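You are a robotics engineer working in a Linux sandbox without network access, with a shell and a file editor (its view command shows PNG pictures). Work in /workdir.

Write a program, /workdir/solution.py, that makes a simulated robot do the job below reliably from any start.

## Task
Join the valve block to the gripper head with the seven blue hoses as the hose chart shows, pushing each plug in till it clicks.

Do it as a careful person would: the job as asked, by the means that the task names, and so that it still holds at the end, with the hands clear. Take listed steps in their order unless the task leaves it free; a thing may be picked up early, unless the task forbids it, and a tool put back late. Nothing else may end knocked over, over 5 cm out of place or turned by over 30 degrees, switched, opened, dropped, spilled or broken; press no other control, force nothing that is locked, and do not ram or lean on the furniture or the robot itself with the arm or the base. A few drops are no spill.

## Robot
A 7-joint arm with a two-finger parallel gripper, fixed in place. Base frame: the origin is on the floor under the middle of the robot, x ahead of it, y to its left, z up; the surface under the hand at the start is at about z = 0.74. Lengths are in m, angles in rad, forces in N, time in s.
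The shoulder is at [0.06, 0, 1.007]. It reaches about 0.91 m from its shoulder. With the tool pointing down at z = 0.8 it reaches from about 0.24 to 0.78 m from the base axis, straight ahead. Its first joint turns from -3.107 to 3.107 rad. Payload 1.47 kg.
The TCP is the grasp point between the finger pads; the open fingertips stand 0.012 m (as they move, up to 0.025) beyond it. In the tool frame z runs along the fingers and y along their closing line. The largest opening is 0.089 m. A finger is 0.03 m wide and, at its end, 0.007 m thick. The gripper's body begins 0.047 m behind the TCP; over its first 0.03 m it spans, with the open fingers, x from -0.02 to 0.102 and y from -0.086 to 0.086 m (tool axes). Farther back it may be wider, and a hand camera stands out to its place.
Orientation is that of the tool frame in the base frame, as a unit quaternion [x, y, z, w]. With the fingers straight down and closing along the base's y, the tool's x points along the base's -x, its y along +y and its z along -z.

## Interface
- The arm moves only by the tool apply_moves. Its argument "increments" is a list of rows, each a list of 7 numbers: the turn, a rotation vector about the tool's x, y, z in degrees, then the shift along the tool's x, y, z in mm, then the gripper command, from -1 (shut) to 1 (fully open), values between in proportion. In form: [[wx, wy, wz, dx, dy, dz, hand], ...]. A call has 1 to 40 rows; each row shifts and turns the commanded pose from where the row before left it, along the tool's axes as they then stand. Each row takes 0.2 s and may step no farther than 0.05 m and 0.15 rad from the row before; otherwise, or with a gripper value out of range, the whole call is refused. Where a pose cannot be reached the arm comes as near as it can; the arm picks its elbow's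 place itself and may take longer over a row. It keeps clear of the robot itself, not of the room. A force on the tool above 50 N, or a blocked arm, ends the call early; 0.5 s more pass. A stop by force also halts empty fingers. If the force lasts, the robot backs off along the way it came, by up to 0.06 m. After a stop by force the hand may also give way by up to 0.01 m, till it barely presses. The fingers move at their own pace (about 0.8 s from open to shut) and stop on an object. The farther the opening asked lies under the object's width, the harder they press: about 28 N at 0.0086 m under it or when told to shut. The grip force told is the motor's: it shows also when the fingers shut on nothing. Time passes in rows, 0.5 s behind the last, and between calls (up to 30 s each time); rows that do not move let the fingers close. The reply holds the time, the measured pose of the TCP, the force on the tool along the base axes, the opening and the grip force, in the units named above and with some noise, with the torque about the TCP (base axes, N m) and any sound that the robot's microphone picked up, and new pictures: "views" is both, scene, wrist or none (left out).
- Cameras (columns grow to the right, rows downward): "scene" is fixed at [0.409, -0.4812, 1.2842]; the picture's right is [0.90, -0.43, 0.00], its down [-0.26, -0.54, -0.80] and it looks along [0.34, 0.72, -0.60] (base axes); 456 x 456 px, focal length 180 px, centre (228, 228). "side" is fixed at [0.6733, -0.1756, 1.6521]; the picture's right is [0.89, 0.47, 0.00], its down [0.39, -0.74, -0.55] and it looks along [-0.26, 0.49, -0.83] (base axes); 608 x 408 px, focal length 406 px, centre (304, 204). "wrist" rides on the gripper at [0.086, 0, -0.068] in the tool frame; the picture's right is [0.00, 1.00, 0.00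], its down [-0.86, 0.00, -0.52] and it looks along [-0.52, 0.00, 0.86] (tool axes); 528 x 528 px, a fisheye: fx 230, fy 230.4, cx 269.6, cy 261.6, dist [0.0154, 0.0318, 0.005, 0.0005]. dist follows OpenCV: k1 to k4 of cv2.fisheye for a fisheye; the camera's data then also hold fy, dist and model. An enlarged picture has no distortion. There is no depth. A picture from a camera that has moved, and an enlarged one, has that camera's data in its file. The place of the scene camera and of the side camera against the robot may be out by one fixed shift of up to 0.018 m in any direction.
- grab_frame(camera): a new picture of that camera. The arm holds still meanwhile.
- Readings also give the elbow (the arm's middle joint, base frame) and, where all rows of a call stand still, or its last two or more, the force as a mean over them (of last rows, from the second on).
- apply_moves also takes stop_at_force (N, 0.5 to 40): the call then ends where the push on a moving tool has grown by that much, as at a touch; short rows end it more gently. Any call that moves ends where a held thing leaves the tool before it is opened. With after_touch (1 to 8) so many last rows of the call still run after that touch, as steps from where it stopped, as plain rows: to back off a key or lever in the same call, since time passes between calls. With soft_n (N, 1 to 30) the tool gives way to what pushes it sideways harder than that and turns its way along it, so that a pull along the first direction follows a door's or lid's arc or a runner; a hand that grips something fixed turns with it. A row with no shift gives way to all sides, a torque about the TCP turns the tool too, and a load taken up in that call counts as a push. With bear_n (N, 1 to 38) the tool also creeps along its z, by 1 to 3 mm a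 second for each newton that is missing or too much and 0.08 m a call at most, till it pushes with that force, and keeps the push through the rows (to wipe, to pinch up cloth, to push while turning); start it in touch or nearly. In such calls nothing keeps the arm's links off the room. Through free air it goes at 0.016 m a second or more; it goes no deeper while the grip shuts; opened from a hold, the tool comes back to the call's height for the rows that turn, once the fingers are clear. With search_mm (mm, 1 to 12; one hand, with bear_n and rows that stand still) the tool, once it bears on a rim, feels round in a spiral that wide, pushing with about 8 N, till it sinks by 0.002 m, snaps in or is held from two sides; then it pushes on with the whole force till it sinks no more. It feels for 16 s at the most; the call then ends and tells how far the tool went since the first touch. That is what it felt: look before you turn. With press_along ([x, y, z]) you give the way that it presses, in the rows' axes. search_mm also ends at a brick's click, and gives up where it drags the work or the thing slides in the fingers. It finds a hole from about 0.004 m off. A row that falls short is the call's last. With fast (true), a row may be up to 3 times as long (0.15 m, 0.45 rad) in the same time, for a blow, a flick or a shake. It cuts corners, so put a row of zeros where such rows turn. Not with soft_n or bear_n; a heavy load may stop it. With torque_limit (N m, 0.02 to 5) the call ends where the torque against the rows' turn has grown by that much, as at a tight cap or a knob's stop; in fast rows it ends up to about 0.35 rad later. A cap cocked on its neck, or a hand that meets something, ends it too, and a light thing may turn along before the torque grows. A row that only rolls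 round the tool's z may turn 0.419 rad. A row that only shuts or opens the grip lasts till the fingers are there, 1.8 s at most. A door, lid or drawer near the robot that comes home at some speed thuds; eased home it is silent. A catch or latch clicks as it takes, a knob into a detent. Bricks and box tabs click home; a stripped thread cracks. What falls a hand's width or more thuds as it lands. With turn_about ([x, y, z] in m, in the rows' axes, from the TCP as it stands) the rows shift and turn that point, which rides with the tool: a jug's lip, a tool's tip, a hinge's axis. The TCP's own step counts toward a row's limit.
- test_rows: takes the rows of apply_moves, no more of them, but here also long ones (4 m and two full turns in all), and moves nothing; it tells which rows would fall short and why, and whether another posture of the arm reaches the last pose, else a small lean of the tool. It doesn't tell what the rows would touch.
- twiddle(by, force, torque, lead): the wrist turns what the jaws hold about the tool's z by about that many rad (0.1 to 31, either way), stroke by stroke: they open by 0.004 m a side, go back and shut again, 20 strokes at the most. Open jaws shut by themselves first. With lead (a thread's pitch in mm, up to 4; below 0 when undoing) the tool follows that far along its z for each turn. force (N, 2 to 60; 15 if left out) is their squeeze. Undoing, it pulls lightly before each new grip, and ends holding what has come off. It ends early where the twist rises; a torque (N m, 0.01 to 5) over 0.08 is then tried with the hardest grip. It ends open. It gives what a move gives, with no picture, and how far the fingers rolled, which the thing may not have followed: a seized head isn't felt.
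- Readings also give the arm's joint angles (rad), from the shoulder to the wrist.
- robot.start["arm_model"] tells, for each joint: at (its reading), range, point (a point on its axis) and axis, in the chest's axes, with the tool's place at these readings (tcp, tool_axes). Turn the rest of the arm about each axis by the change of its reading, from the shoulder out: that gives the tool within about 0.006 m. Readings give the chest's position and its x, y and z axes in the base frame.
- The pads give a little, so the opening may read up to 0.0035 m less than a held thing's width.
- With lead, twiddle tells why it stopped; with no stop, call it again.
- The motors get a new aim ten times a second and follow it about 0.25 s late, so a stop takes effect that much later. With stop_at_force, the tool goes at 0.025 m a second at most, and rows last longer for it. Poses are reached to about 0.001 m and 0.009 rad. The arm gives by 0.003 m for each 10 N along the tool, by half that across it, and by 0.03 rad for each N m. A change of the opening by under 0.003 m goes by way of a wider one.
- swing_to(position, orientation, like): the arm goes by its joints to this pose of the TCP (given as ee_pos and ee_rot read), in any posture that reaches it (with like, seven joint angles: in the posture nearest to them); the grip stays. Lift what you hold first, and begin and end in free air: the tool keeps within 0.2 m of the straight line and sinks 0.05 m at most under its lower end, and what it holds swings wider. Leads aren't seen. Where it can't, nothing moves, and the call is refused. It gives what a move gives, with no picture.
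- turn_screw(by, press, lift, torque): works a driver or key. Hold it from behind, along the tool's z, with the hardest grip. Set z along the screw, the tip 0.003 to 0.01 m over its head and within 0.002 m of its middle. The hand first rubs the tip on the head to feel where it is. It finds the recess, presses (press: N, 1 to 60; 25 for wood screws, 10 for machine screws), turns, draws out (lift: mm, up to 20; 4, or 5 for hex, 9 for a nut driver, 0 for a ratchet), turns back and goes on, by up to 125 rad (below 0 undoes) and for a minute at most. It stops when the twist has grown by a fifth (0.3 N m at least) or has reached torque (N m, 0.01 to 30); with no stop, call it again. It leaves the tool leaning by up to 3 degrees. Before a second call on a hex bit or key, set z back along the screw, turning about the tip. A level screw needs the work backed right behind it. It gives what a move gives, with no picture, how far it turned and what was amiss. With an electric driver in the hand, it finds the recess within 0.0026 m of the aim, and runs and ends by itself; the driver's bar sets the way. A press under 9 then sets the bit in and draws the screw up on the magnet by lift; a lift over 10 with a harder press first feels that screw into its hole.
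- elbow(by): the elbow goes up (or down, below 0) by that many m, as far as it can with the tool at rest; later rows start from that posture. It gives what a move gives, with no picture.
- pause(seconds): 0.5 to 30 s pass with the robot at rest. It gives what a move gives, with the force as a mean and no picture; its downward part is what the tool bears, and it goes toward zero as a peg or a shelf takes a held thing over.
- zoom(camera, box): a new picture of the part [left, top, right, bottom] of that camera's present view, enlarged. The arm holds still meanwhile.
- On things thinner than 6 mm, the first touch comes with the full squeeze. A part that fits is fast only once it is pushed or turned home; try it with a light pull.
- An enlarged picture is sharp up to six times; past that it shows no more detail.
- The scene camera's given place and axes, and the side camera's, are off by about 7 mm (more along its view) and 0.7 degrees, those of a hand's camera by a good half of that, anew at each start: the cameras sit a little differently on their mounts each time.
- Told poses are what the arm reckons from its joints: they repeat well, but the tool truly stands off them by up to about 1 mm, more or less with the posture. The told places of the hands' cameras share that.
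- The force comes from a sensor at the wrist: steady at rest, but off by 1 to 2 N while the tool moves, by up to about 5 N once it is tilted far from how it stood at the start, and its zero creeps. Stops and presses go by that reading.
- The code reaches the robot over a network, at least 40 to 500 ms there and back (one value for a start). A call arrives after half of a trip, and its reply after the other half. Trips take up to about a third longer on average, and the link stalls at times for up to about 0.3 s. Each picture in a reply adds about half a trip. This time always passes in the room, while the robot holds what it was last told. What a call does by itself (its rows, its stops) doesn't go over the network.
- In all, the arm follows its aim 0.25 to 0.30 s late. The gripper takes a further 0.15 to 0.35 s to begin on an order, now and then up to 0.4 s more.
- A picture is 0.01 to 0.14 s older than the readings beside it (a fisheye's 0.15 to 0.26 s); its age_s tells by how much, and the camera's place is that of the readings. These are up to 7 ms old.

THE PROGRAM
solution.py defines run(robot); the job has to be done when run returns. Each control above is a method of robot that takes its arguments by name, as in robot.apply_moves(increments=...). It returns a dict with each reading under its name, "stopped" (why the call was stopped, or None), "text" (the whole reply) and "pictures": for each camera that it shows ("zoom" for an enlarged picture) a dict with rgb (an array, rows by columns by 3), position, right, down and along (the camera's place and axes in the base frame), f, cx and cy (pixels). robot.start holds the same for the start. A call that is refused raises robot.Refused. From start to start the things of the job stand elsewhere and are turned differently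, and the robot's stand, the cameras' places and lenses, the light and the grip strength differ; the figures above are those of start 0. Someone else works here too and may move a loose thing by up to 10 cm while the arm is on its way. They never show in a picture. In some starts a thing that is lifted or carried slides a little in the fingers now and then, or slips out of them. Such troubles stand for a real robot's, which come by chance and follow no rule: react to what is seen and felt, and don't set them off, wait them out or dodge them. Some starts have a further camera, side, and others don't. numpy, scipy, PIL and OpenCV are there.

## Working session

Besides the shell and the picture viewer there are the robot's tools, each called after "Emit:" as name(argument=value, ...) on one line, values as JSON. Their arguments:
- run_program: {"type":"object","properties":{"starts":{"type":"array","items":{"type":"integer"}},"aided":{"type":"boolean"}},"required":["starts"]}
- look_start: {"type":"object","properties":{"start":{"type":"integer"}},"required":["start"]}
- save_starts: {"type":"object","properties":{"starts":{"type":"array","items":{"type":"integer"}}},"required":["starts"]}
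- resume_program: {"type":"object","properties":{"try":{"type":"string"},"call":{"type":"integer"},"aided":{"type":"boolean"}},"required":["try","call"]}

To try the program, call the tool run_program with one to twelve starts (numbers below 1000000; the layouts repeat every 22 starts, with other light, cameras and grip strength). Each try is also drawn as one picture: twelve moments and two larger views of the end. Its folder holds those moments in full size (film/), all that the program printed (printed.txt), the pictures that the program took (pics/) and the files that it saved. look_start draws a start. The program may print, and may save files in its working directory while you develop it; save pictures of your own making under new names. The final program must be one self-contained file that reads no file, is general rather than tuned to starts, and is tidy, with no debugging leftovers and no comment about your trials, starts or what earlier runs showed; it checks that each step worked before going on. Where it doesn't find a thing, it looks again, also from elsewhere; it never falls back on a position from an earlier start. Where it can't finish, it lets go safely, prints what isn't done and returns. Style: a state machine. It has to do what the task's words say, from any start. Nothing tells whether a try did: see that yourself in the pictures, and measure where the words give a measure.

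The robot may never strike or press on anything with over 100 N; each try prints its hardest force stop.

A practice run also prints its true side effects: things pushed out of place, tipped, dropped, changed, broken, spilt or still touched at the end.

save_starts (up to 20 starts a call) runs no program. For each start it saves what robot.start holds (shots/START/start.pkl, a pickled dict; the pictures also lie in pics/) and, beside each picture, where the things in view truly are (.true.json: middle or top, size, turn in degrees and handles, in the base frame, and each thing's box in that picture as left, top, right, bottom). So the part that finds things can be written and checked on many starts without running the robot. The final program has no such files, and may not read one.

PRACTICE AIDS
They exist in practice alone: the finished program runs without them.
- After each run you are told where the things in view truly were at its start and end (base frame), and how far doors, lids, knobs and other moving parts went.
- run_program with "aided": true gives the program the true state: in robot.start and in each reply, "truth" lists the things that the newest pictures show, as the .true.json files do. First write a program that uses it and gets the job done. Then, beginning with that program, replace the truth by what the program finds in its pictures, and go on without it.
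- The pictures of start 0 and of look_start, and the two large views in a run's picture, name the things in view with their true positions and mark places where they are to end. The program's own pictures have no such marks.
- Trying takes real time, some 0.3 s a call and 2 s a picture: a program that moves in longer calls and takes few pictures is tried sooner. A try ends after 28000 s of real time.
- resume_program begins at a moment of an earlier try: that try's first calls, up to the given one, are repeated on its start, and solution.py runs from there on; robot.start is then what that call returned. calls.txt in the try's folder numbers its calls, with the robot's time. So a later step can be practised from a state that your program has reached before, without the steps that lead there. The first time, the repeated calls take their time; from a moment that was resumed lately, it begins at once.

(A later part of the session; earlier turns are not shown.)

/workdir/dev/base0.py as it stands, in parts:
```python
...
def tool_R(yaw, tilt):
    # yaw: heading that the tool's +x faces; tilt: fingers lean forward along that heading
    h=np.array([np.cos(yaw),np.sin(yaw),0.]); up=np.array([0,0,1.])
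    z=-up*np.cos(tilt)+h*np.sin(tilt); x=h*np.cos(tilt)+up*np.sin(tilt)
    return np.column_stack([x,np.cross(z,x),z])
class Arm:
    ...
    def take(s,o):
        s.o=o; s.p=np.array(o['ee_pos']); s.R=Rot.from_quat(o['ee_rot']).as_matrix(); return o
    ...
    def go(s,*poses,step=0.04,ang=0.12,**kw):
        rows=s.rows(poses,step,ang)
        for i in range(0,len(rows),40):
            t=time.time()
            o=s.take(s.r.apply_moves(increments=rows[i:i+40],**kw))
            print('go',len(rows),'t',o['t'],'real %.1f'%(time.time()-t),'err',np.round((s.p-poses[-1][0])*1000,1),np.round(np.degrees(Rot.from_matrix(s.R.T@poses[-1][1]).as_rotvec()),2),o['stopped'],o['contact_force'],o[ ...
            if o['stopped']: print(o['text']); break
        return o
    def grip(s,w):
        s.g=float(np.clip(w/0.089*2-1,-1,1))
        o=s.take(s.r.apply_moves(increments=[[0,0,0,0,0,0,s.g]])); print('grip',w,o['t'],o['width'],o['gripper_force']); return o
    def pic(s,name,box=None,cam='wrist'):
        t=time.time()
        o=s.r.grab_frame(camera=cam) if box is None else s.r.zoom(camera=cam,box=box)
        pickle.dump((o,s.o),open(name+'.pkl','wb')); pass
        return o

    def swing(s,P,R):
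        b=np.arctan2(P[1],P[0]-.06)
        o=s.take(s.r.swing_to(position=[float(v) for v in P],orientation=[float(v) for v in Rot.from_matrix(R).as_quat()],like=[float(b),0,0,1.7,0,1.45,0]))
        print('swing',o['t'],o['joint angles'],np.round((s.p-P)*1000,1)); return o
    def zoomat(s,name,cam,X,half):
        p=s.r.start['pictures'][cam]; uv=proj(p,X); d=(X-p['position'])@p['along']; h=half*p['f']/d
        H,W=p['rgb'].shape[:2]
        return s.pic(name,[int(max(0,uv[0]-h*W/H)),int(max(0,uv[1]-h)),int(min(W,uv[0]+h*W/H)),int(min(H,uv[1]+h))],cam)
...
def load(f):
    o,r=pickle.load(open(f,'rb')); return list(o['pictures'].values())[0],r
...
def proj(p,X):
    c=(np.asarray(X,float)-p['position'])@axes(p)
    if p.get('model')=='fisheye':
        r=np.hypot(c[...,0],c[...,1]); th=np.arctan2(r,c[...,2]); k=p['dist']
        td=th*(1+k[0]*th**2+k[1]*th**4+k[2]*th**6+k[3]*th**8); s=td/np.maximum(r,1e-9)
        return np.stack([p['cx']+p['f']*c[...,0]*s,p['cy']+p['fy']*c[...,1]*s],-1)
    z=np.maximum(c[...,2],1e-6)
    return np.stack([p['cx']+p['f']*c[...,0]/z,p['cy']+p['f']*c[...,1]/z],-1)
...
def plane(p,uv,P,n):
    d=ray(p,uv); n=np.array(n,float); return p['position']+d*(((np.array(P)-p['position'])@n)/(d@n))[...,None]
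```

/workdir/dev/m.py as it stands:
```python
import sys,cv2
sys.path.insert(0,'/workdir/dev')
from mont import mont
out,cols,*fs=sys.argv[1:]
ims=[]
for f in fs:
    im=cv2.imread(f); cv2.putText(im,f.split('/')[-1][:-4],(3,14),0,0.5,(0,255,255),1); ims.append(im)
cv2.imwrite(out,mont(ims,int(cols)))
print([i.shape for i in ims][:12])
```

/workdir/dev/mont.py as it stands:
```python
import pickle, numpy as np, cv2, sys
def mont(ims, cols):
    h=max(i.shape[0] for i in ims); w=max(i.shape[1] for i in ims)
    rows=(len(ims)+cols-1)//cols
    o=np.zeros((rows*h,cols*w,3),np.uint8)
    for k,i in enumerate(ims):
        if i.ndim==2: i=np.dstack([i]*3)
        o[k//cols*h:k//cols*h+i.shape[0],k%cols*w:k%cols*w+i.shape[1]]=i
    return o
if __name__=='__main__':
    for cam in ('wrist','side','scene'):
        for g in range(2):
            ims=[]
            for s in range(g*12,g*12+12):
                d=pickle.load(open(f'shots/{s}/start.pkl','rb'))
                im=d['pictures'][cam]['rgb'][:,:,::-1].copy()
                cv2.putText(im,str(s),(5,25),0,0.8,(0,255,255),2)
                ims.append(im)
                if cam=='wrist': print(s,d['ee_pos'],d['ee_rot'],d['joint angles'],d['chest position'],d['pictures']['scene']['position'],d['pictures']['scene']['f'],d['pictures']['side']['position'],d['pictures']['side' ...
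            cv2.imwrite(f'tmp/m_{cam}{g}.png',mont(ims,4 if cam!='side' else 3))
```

Emit:
run_program(starts=[18,2,19])

```text
start 18: the program ran to its end; ended at 16 s after 16 calls; force stops 0; side effects: none; picture: runs/005_start18/film.png
truly, at the start (base frame, m): blue air hose middle [0.32, -0.108, 0.743]; hose plug middle [0.314, 0.164, 0.747], turned 6.0 degrees; hose plug middle [0.31, -0.381, 0.747], turned 177.0 degrees; blue air hose middle [0.418, 0.129, 0.743]; hose plug middle [0.435, 0.402, 0.747], turned -3.0 degrees; hose plug middle [0.401, -0.144, 0.747], turned 177.0 degrees; blue air hose middle [0.382, -0.06, 0.744]; hose plug middle [0.383, 0.212, 0.747], turned 0.0 degrees; hose plug middle [0.37, -0.332, 0.747], turned 179.0 degrees; blue air hose middle [0.35, 0.025, 0.743]; hose plug middle [0.311, 0.293, 0.747], turned 16.0 degrees; hose plug middle [0.407, -0.239, 0.747], turned -168.0 degrees; blue air hose middle [0.452, -0.077, 0.743]; hose plug middle [0.46, 0.196, 0.747], turned -2.0 degrees; hose plug middle [0.445, -0.351, 0.747], turned 178.0 degrees; blue air hose middle [0.555, 0.088, 0.743]
truly, at the end (base frame, m): blue air hose middle [0.32, -0.108, 0.743]; hose plug middle [0.314, 0.164, 0.747], turned 6.0 degrees; hose plug middle [0.31, -0.381, 0.747], turned 177.0 degrees; blue air hose middle [0.418, 0.129, 0.743]; hose plug middle [0.435, 0.402, 0.747], turned -3.0 degrees; hose plug middle [0.401, -0.144, 0.747], turned 177.0 degrees; blue air hose middle [0.382, -0.06, 0.744]; hose plug middle [0.383, 0.212, 0.747], turned 0.0 degrees; hose plug middle [0.37, -0.332, 0.747], turned 179.0 degrees; blue air hose middle [0.35, 0.025, 0.743]; hose plug middle [0.311, 0.293, 0.747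], turned 16.0 degrees; hose plug middle [0.407, -0.239, 0.747], turned -168.0 degrees; blue air hose middle [0.452, -0.077, 0.743]; hose plug middle [0.46, 0.196, 0.747], turned -2.0 degrees; hose plug middle [0.445, -0.351, 0.747], turned 178.0 degrees; blue air hose middle [0.555, 0.088, 0.743]
swing 3.9 [-0.093, -0.747, -0.002, 2.384, -0.003, 1.154, -0.002] [-0.1 -0.1 -0.2]
heading -0.0036013038 0.39599912003544163 0.014024890426080686
go 2 t 5.5 real 0.6 err [-0.1 -0.   0.3] [ 0.01 -0.06 -0.11] None [0.5, 0.7, 0.2] 0.0887 [-0.035, -0.712, 0.058, 2.309, 0.035, 1.281, 0.009]
go 8 t 9.3 real 0.9 err [-0.4  1.  -1.1] [-0.08  0.08 -0.4 ] None [1.3, 2.3, -0.7] 0.0887 [0.909, -0.45, -1.375, 2.915, 0.073, -0.372, -0.677]
go 8 t 12.4 real 1.2 err [-0.3  0.4 -0.6] [-0.26  0.08  0.02] None [1.4, 1.9, -0.7] 0.0887 [1.314, 0.101, -0.49, 2.719, 1.154, -0.557, -0.405]
go 6 t 15.1 real 1.0 err [-0.2 -0.7  1.5] [0.12 0.1  0.47] None [1.5, 2.9, -1.1] 0.0887 [1.091, -0.26, -0.822, 2.635, 0.754, -0.515, -0.716]

start 2: the program ran to its end; ended at 15 s after 16 calls; force stops 0; side effects: none; picture: runs/005_start2/film.png
truly, at the start (base frame, m): blue air hose middle [0.247, -0.263, 0.743]; hose plug middle [0.436, -0.065, 0.747], turned -44.0 degrees; hose plug middle [0.053, -0.456, 0.747], turned 135.0 degrees; blue air hose middle [0.347, -0.19, 0.743]; hose plug middle [0.518, 0.023, 0.747], turned -38.0 degrees; hose plug middle [0.177, -0.404, 0.747], turned 144.0 degrees; blue air hose middle [0.293, -0.319, 0.743]; hose plug middle [0.478, -0.117, 0.747], turned -43.0 degrees; hose plug middle [0.106, -0.519, 0.747], turned 137.0 degrees; blue air hose middle [0.386, -0.273, 0.743]; hose plug middle [0.569, -0.07, 0.747], turned -42.0 degrees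; hose plug middle [0.201, -0.475, 0.747], turned 138.0 degrees; blue air hose middle [0.348, -0.355, 0.743]; hose plug middle [0.539, -0.159, 0.747], turned -44.0 degrees; hose plug middle [0.158, -0.552, 0.747], turned 136.0 degrees; blue air hose middle [0.501, -0.302, 0.744]
truly, at the end (base frame, m): blue air hose middle [0.247, -0.263, 0.743]; hose plug middle [0.436, -0.065, 0.747], turned -44.0 degrees; hose plug middle [0.053, -0.456, 0.747], turned 135.0 degrees; blue air hose middle [0.347, -0.19, 0.743]; hose plug middle [0.518, 0.023, 0.747], turned -38.0 degrees; hose plug middle [0.177, -0.404, 0.747], turned 144.0 degrees; blue air hose middle [0.293, -0.319, 0.743]; hose plug middle [0.478, -0.117, 0.747], turned -43.0 degrees; hose plug middle [0.106, -0.519, 0.747], turned 137.0 degrees; blue air hose middle [0.386, -0.273, 0.743]; hose plug middle [0.569, -0.07, 0.747], turned -42.0 degrees; hose plug middle [0.201, -0.475, 0.747], turned 138.0 degrees; blue air hose middle [0.348, -0.355, 0.743]; hose plug middle [0.539, -0.159, 0.747], turned -44.0 degrees; hose plug middle [0.158, -0.552, 0.747], turned 136.0 degrees; blue air hose middle [0.501, -0.302, 0.744]
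swing 3.4 [-0.955, -0.747, 0.012, 2.382, 0.016, 1.157, -0.012] [0.1 0.5 0.2]
heading -50.957256 0.4776916024088859 0.061933254599571226
go 3 t 5.1 real 0.9 err [ 0.4 -0.1 -0.5] [ 0.2  -0.    0.23] None [-0.1, 0.1, 0.0] 0.0888 [-0.899, -0.415, 0.147, 2.107, 0.023, 1.189, 0.124]
go 8 t 8.9 real 1.0 err [-0.9  0.2 -0.9] [-0.21  0.1  -0.27] None [-0.2, -0.4, 0.3] 0.0888 [0.75, -0.36, -1.791, 2.695, 0.323, -0.433, -0.653]
go 8 t 11.7 real 1.1 err [ 0.5  0.5 -1.3] [ 0.3  -0.25  0.12] None [0.1, -0.4, 0.4] 0.0888 [2.138, -0.569, -2.162, 2.258, 1.292, -0.922, -0.93]
go 6 t 14.1 real 0.8 err [ 0.3 -0.7  0.6] [-0.02  0.54 -0.06] None [0.1, 0.5, 0.5] 0.0888 [1.609, -0.209, -2.124, 2.278, 0.946, -0.504, -0.853]

start 19: the program ran to its end; ended at 15 s after 16 calls; force stops 0; side effects: none; picture: runs/005_start19/film.png
truly, at the start (base frame, m): blue air hose middle [0.31, 0.223, 0.743]; hose plug middle [0.114, 0.414, 0.747], turned 45.0 degrees; hose plug middle [0.504, 0.03, 0.747], turned -135.0 degrees; blue air hose middle [0.204, 0.302, 0.743]; hose plug middle [0.015, 0.5, 0.747], turned 44.0 degrees; hose plug middle [0.392, 0.104, 0.747], turned -136.0 degrees; blue air hose middle [0.425, 0.219, 0.744]; hose plug middle [0.22, 0.39, 0.747], turned 35.0 degrees; hose plug middle [0.663, 0.088, 0.747], turned -123.0 degrees; blue air hose middle [0.31, 0.441, 0.746]; hose plug middle [0.156, 0.639, 0.747], turned 47.0 degrees; hose plug middle [0.272, 0.226, 0.75], turned 123.0 degrees; blue air hose middle [0.348, 0.202, 0.734]; hose plug middle [0.184, 0.219, 0.619], turned -156.0 degrees; hose plug middle [0.535, 0.051, 0.747], turned -146.0 degrees; blue air hose middle [0.31, 0.408, 0.743]
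truly, at the end (base frame, m): blue air hose middle [0.31, 0.223, 0.743]; hose plug middle [0.114, 0.414, 0.747], turned 45.0 degrees; hose plug middle [0.504, 0.03, 0.747], turned -135.0 degrees; blue air hose middle [0.204, 0.302, 0.743]; hose plug middle [0.015, 0.5, 0.747], turned 44.0 degrees; hose plug middle [0.392, 0.104, 0.747], turned -136.0 degrees; blue air hose middle [0.425, 0.219, 0.744]; hose plug middle [0.22, 0.39, 0.747], turned 35.0 degrees; hose plug middle [0.663, 0.088, 0.747], turned -123.0 degrees; blue air hose middle [0.31, 0.441, 0.746]; hose plug middle [0.156, 0.639, 0.747], turned 47.0 degrees; hose plug middle [0.272, 0.226, 0.75], turned 123.0 degrees; blue air hose middle [0.348, 0.202, 0.734]; hose plug middle [0.184, 0.219, 0.619], turned -156.0 degrees; hose plug middle [0.535, 0.051, 0.747], turned -146.0 degrees; blue air hose middle [0.31, 0.408, 0.743]
swing 4.0 [0.782, -0.745, 0.019, 2.384, 0.012, 1.154, -0.009] [ 0.2  0.3 -0.5]
heading 51.519176 0.42344749975204465 -0.03130831861495977
go 2 t 5.3 real 0.7 err [ 0.1 -0.3  0.3] [-0.34  0.05  0.22] None [0.0, -0.1, -0.6] 0.0888 [0.815, -0.609, -0.017, 2.246, 0.023, 1.244, -0.108]
go 8 t 8.5 real 0.9 err [-0.3 -0.7  0.2] [-0.23 -0.09 -0.26] None [0.4, 0.1, 0.0] 0.0888 [1.979, -0.553, -1.527, 2.744, 0.391, -0.297, -1.054]
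go 8 t 11.7 real 1.1 err [-0.   0.9 -1.6] [0.42 0.05 0.06] None [0.2, -0.3, -0.5] 0.0888 [2.819, 0.222, -1.395, 2.82, 0.501, -0.433, 0.077]
go 6 t 14.4 real 0.9 err [ 1.  -0.1  0.3] [-0.35 -0.08  0.22] None [0.3, -0.1, -0.4] 0.0888 [2.714, 0.138, -2.091, 2.548, -0.682, -0.497, 0.583]
```

```bash
cd /workdir/runs/; ls 005_start2/pics/*.png | tr '\n' ' '; python3 /workdir/dev/m.py /workdir/tmp/a.png 3 005_start2/pics/*zoom.png $(ls 005_start19/pics/*zoom.png | head -3)
```

```text
005_start2/pics/000_scene.png 005_start2/pics/000_side.png 005_start2/pics/000_wrist.png 005_start2/pics/002_wrist.png 005_start2/pics/005_wrist.png 005_start2/pics/006_zoom.png 005_start2/pics/007_zoom.png 005_start2/pics/008_zoom.png 005_start2/pics/010_wrist.png 005_start2/pics/011_zoom.png 005_start2/pics/014_wrist.png 005_start2/pics/015_zoom.png 005_start2/pics/017_wrist.png 005_start2/pics/018_zoom.png [(528, 528, 3), (528, 528, 3), (528, 528, 3), (528, 528, 3), (528, 528, 3), (528, 528, 3), (528, 528, 3), (528, 528, 3), (528, 528, 3)]
```

View /workdir/tmp/a.png

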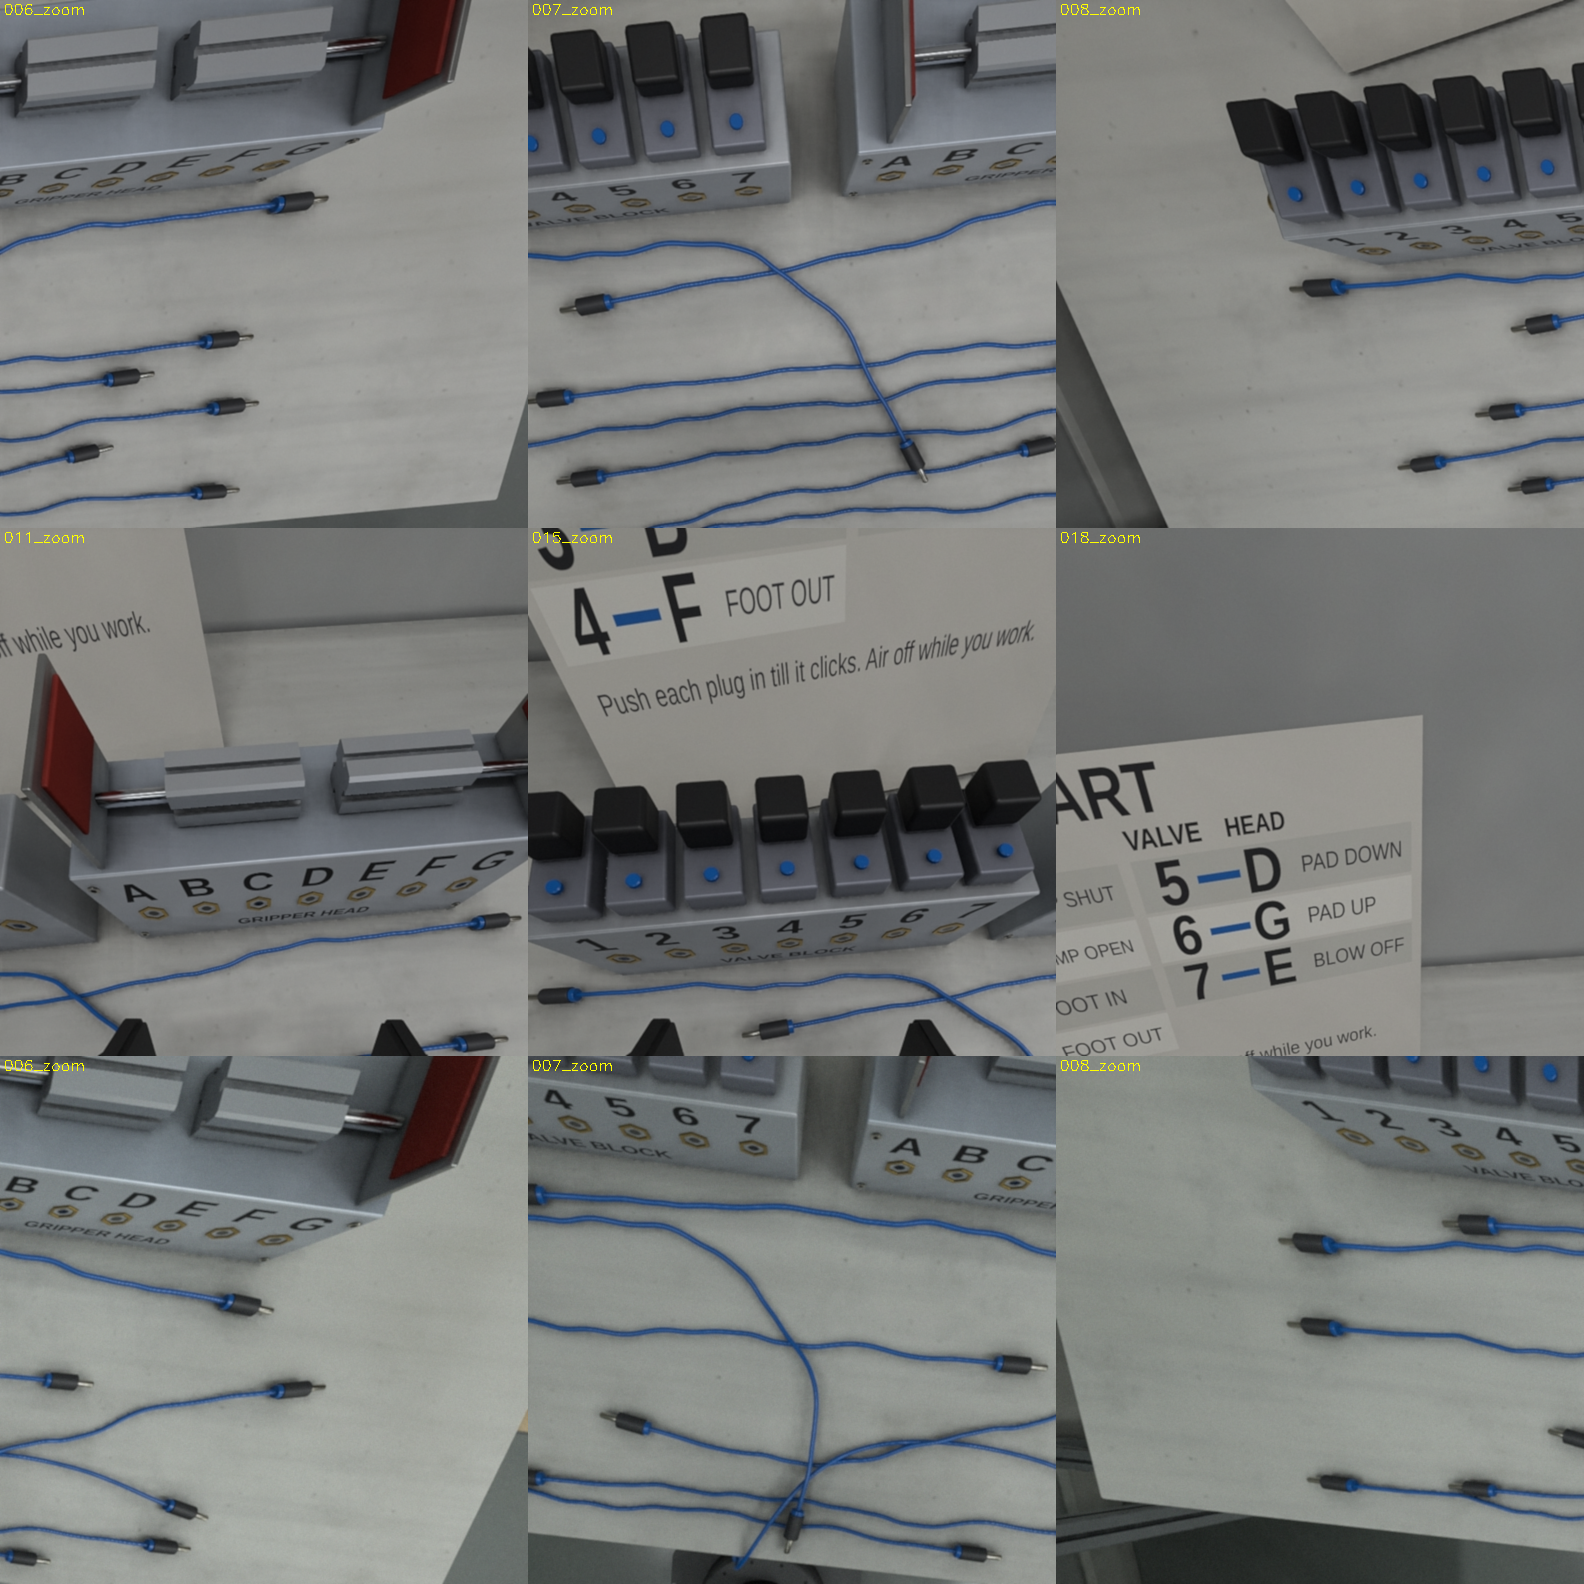

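```bash
cd /workdir; cat >> dev/base0.py <<'E'
def ortho(p,o,a,b,na,nb):
    X=o+np.arange(na)[None,:,None]*a+np.arange(nb)[:,None,None]*b
    uv=proj(p,X).astype(np.float32)
    return cv2.remap(p['rgb'],uv[...,0],uv[...,1],cv2.INTER_LINEAR),X
def cam_pose(C,R): return C-R@np.array([0.086,0,-0.068]),R
def brass(p,amin=30):
    f=cv2.GaussianBlur(p['rgb'].astype(np.float32),(0,0),1)+8
    y=np.log(f[...,1]/f[...,2]); y-=np.median(y)
    m=(y>0.22).astype(np.uint8); m=cv2.morphologyEx(m,cv2.MORPH_CLOSE,np.ones((5,5),np.uint8))
    out=[]
    for c in cv2.findContours(m,cv2.RETR_EXTERNAL,cv2.CHAIN_APPROX_NONE)[0]:
        M=cv2.moments(cv2.convexHull(c))
        if M['m00']>amin: out.append((M['m10']/M['m00'],M['m01']/M['m00']))
    return np.array(sorted(out))
def wristcam(a):
    p=dict(a.r.start['pictures']['wrist']); s,c=0.5167,0.8562
    p['position']=a.p+a.R@[0.086,0,-0.068]; p['right']=a.R[:,1]; p['down']=a.R@[-c,0,-s]; p['along']=a.R@[-s,0,c]; return p
def zm(a,name,X,half):
    p=wristcam(a); uv=proj(p,X); h=half*230/np.linalg.norm(X-p['position'])
    return a.pic(name,[int(v) for v in np.clip(np.r_[uv-h,uv+h],0,528)])['pictures']['zoom']
E
python3 - <<'E'
import sys; sys.path.insert(0,'dev')
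from base0 import *
np.set_printoptions(precision=4,suppress=True,linewidth=200)
for nm in ('t0','t1','t2','pz0','pz1'):
    p,r=load(f'runs/005_start18/{nm}.pkl'); print(nm,p['position']); print(plane(p,brass(p),[0,0,.79],[0,0,1])[:,:2].T)
E
```

```text
t0 [0.4563 0.0134 1.1998]Traceback (most recent call last):
  File "<stdin>", line 5, in <module>
  File "/workdir/dev/base0.py", line 68, in plane
    d=ray(p,uv); n=np.array(n,float); return p['position']+d*(((np.array(P)-p['position'])@n)/(d@n))[...,None]
  File "/workdir/dev/base0.py", line 65, in ray
    d=np.stack([(uv[...,0]-p['cx'])/p['f'],(uv[...,1]-p['cy'])/p['f'],np.ones(uv.shape[:-1])],-1)
                 ~~^^^^^^^
IndexError: index 0 is out of bounds for axis 0 with size 0
```

```bash
cd /workdir; python3 - <<'E'
import sys; sys.path.insert(0,'dev')
from base0 import *
np.set_printoptions(precision=4,suppress=True,linewidth=200)
for nm in ('t0','t1','t2','pz0','pz1'):
    p,r=load(f'runs/005_start18/{nm}.pkl'); print(nm,p['position']); b=brass(p)
    if len(b): print(plane(p,b,[0,0,.79],[0,0,1])[:,:2].T)
E
python3 /workdir/dev/m.py /workdir/tmp/a.png 3 runs/005_start18/pics/*zoom.png
```

```text
t0 [0.4563 0.0134 1.1998]
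t1 [0.4563 0.0133 1.1998]
t2 [0.4563 0.0133 1.1998]
[[0.6151]
 [0.3349]]
pz0 [ 0.4762 -0.1355  0.9789]
[[ 0.5775  0.5759  0.5775  0.5741  0.5773  0.5737  0.5777]
 [-0.0676 -0.1197 -0.1583 -0.1878 -0.2002 -0.2276 -0.2422]]
pz1 [0.4761 0.1639 0.9793]
[[0.5777 0.5773 0.5755 0.5775 0.5743 0.5777 0.5742 0.5782 0.5785]
 [0.233  0.1916 0.1525 0.1417 0.1122 0.1002 0.0726 0.0582 0.0163]]
[(528, 528, 3), (528, 528, 3), (528, 528, 3), (528, 528, 3), (528, 528, 3), (528, 528, 3)]
```

View /workdir/tmp/a.png

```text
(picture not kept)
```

```bash
cd /workdir; python3 - <<'E'
import sys; sys.path.insert(0,'dev')
from base0 import *
np.set_printoptions(precision=4,suppress=True,linewidth=200)
for nm,pts in (('t1',[(17,168),(73,168),(131,168),(188,167),(245,167),(386,167),(445,167),(502,167)]),('pz0',[(183,377),(234,377),(286,376),(338,376),(390,376),(442,376),(494,376)]),('pz1',[(129,377),(181,377),(233,377),(286,377),(338,377),(391,377),(444,377)])):
    p,r=load(f'runs/005_start18/{nm}.pkl'); print(nm); print(plane(p,pts,[0,0,.79],[0,0,1])[:,:2].T)
p,r=load(f'runs/005_start18/pz1.pkl'); print(plane(p,[(222,458),(272,458)],[0,0,.747],[0,0,1]))
p,r=load(f'runs/005_start18/t1.pkl'); print(plane(p,[(31,265),(87,265)],[0,0,.747],[0,0,1]))
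E
```

```text
t1
[[ 0.5761  0.576   0.5759  0.5764  0.5763  0.5761  0.576   0.5759]
 [ 0.1873  0.1479  0.1072  0.0672  0.0273 -0.0715 -0.1128 -0.1526]]
pz0
[[ 0.5752  0.575   0.5756  0.5753  0.5751  0.5748  0.5746]
 [-0.0727 -0.1126 -0.1532 -0.1938 -0.2344 -0.2748 -0.3152]]
pz1
[[0.5748 0.5748 0.5748 0.5748 0.5748 0.5748 0.5748]
 [0.2698 0.229  0.1882 0.1467 0.1061 0.0647 0.0234]]
[[0.5182 0.2013 0.747 ]
 [0.5183 0.1568 0.747 ]]
[[0.5194 0.2036 0.747 ]
 [0.5193 0.158  0.747 ]]
```

```bash
cd /workdir; sed -i "s/if o\['stopped'\]: print(o\['text'\]); break/if o['stopped']: break/" dev/base0.py; cat dev/base0.py > solution.py; cat >> solution.py <<'E'
def extra(o): return [l for l in o['text'].split('\n') if not l.startswith(('joint','elbow','chest','ee_rot'))]
def run(robot):
    a=Arm(robot); z=np.array([0,0,1.]); th=np.radians(20)
    def tr(X):
        T=[t for t in robot.grab_frame(camera='side')['truth'] if t['name']=='hose plug']; print('TRUE',min(T,key=lambda t:np.linalg.norm(np.array(t['centre'])-X)))
    C=np.array([0.435,0.402,0.747]); y=np.radians(87); d=np.array([np.cos(y),np.sin(y),0]); R=tool_R(y,th)
    G=C-0.007*d-0.0009*z-0.025*R[:,2]; off=R.T@(C-G)
    a.swing(G+0.2*z,R); a.grip(0.028)
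    a.go((G+0.04*z,R)); a.pic('w0'); zm(a,'z0',C,0.04)
    a.go((G+0.006*z,R)); a.go((G,R)); zm(a,'z1',C,0.03); a.zoomat('s1','side',C,0.04)
    a.grip(0); print(extra(a.o)); zm(a,'z2',C,0.03); tr(C)
    a.go((G+0.07*z,R)); zm(a,'z3',a.p+a.R@off,0.03); a.pic('w3'); tr(a.p)
    R=tool_R(0,th); H=np.array([0.575,0.026,0.79]); h=np.array([1.,0,0])
    a.go((H-0.14*h+0.01*z-R@off,R),step=0.025,ang=0.1); a.pic('w4'); zm(a,'z4',H,0.03)
    a.go((H-0.09*h-R@off,R)); zm(a,'z5',H,0.03)
    a.go((H-0.035*h-R@off,R)); zm(a,'z6',a.p+a.R@off,0.03); a.pic('w6'); a.zoomat('s6','side',H,0.04); a.zoomat('s7','side',H+0.05*z,0.12); tr(a.p)
    o=a.take(robot.apply_moves(increments=[[0,0,0,0,0,0,-1]]*3,bear_n=15,search_mm=5,press_along=[float(v) for v in a.R.T@h])); print(extra(o))
    zm(a,'z8',a.p+a.R@off,0.03); a.zoomat('s8','side',H,0.04); tr(a.p)
E
```

```text
(no output)
```

Emit:
run_program(starts=[18], aided=true)

```text
start 18: the program ran to its end; ended at 30 s after 31 calls; force stops 0; side effects: air hose a is still touched; picture: runs/006_start18/film.png
truly, at the start (base frame, m): blue air hose middle [0.32, -0.108, 0.743]; hose plug middle [0.314, 0.164, 0.747], turned 6.0 degrees; hose plug middle [0.31, -0.381, 0.747], turned 177.0 degrees; blue air hose middle [0.418, 0.129, 0.743]; hose plug middle [0.435, 0.402, 0.747], turned -3.0 degrees; hose plug middle [0.401, -0.144, 0.747], turned 177.0 degrees; blue air hose middle [0.382, -0.06, 0.744]; hose plug middle [0.383, 0.212, 0.747], turned 0.0 degrees; hose plug middle [0.37, -0.332, 0.747], turned 179.0 degrees; blue air hose middle [0.35, 0.025, 0.743]; hose plug middle [0.311, 0.293, 0.747], turned 16.0 degrees; hose plug middle [0.407, -0.239, 0.747], turned -168.0 degrees; blue air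 hose middle [0.452, -0.077, 0.743]; hose plug middle [0.46, 0.196, 0.747], turned -2.0 degrees; hose plug middle [0.445, -0.351, 0.747], turned 178.0 degrees; blue air hose middle [0.555, 0.088, 0.743]
truly, at the end (base frame, m): blue air hose middle [0.32, -0.108, 0.743]; hose plug middle [0.314, 0.164, 0.747], turned 6.0 degrees; hose plug middle [0.31, -0.381, 0.747], turned 177.0 degrees; blue air hose middle [0.435, 0.021, 0.757]; hose plug middle [0.567, 0.025, 0.788], turned -90.0 degrees; hose plug middle [0.415, -0.192, 0.747], turned -179.0 degrees; blue air hose middle [0.381, -0.06, 0.744]; hose plug middle [0.383, 0.213, 0.747], turned 0.0 degrees; hose plug middle [0.37, -0.333, 0.747], turned 179.0 degrees; blue air hose middle [0.35, 0.024, 0.743]; hose plug middle [0.311, 0.293, 0.747], turned 15.0 degrees; hose plug middle [0.408, -0.241, 0.747], turned -163.0 degrees; blue air hose middle [0.455, -0.078, 0.743]; hose plug middle [0.461, 0.196, 0.747], turned -1.0 degrees; hose plug middle [0.446, -0.351, 0.747], turned 178.0 degrees; blue air hose middle [0.555, 0.088, 0.743]
swing 4.7 [-0.091, 0.087, 0.833, 2.053, 0.253, 0.796, -0.948] [-0.9  0.  -0.2]
grip 0.028 6.6 0.0276 0.0
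go 4 t 8.2 real 0.7 err [ 0.3 -0.5  0. ] [ 0.09 -0.12 -0.28] None [0.0, 0.2, 0.5] 0.0276 [0.077, 0.426, 0.672, 2.21, -0.002, 0.353, -0.84]
go 1 t 9.7 real 0.5 err [-0.1  0.5  0.3] [-0.15  0.04  0.18] None [-0.1, 0.0, 0.0] 0.0276 [0.131, 0.511, 0.607, 2.203, -0.054, 0.279, -0.829]
go 1 t 10.7 real 0.4 err [ 0.3 -1.1 -0.4] [ 0.01 -0.04 -0.29] None [0.3, 0.2, -0.1] 0.0276 [0.143, 0.524, 0.592, 2.206, -0.061, 0.262, -0.819]
grip 0 12.6 0.0137 19.7
['t: 12.6', 'ee_pos: [0.4338, 0.3857, 0.7691]', 'contact_force: [0.0, 0.3, -0.2]', 'mean force: [0.09, 0.52, -0.38]', 'moment: [-0.03, 0.0, -0.01]', 'width: 0.0137', 'gripper_force: 19.7']
TRUE {'name': 'hose plug', 'centre': [0.435, 0.402, 0.747], 'size': [0.014, 0.014, 0.043], 'yaw': -3.0, 'tilt': 90, 'foot_top_z': [0.739, 0.755]}
go 2 t 14.4 real 1.3 err [-1.1  0.  -0.3] [0.12 0.44 0.14] None [0.0, -0.3, 0.0] 0.0137 [0.035, 0.354, 0.724, 2.197, 0.033, 0.435, -0.852]
TRUE {'name': 'hose plug', 'centre': [0.435, 0.403, 0.818], 'size': [0.014, 0.014, 0.043], 'yaw': -3.0, 'tilt': 90, 'foot_top_z': [0.809, 0.826]}
go 16 t 19.2 real 8.2 err [ 1.3  0.3 -0.9] [-0.36  0.08  0.05] None [0.2, 1.0, -0.3] 0.0141 [-0.478, -0.244, 0.719, 2.878, 0.635, 0.136, -0.367]
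go 2 t 21.0 real 1.7 err [ 0.5 -0.2 -0.5] [ 0.06 -0.04 -0.34] None [1.0, 0.8, 0.0] 0.0141 [-0.955, -0.037, 1.035, 2.749, 0.014, 0.063, 0.077]
go 2 t 22.6 real 2.4 err [-0.4  1.  -0.6] [-0.15 -0.15  0.21] None [0.3, 1.4, -0.3] 0.0141 [-0.878, 0.213, 0.836, 2.51, -0.759, 0.185, 0.644]
TRUE {'name': 'hose plug', 'centre': [0.54, 0.027, 0.79], 'size': [0.014, 0.014, 0.043], 'yaw': -89.0, 'tilt': 90, 'foot_top_z': [0.782, 0.799]}
['t: 29.1', 'ee_pos: [0.5535, 0.0253, 0.8109]', 'contact_force: [-0.4, 0.1, -1.0]', 'mean force: [-5.12, 0.15, -0.18]', 'moment: [-0.13, 0.07, -0.06]', 'width: 0.0137', 'gripper_force: 19.2', 'the tool went since the first touch: [0.0105, 0.0003, 0.0001]', 'heard: snap', 'stopped in row 3: it sank and bears again, or is held from two sides; the commanded pose is now the measured one']
TRUE {'name': 'hose plug', 'centre': [0.567, 0.025, 0.788], 'size': [0.014, 0.014, 0.043], 'yaw': -90.0, 'tilt': 89, 'foot_top_z': [0.78, 0.797]}
```

```bash
cd /workdir; cat > dev/mp.py <<'E'
import sys,cv2,pickle
sys.path.insert(0,'/workdir/dev')
from mont import mont
d,cols,*fs=sys.argv[1:]
ims=[]
for f in fs:
    o,r=pickle.load(open(f'{d}/{f}.pkl','rb')); im=list(o['pictures'].values())[0]['rgb'][:,:,::-1].copy()
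    cv2.putText(im,f,(3,14),0,0.5,(0,255,255),1); ims.append(im[:,:528])
cv2.imwrite('/workdir/tmp/a.png',mont(ims,int(cols)))
E
python3 dev/mp.py runs/006_start18 3 z0 z2 z4 z5 z6 s6 s7 z8 s8
```

```text
(no output)
```

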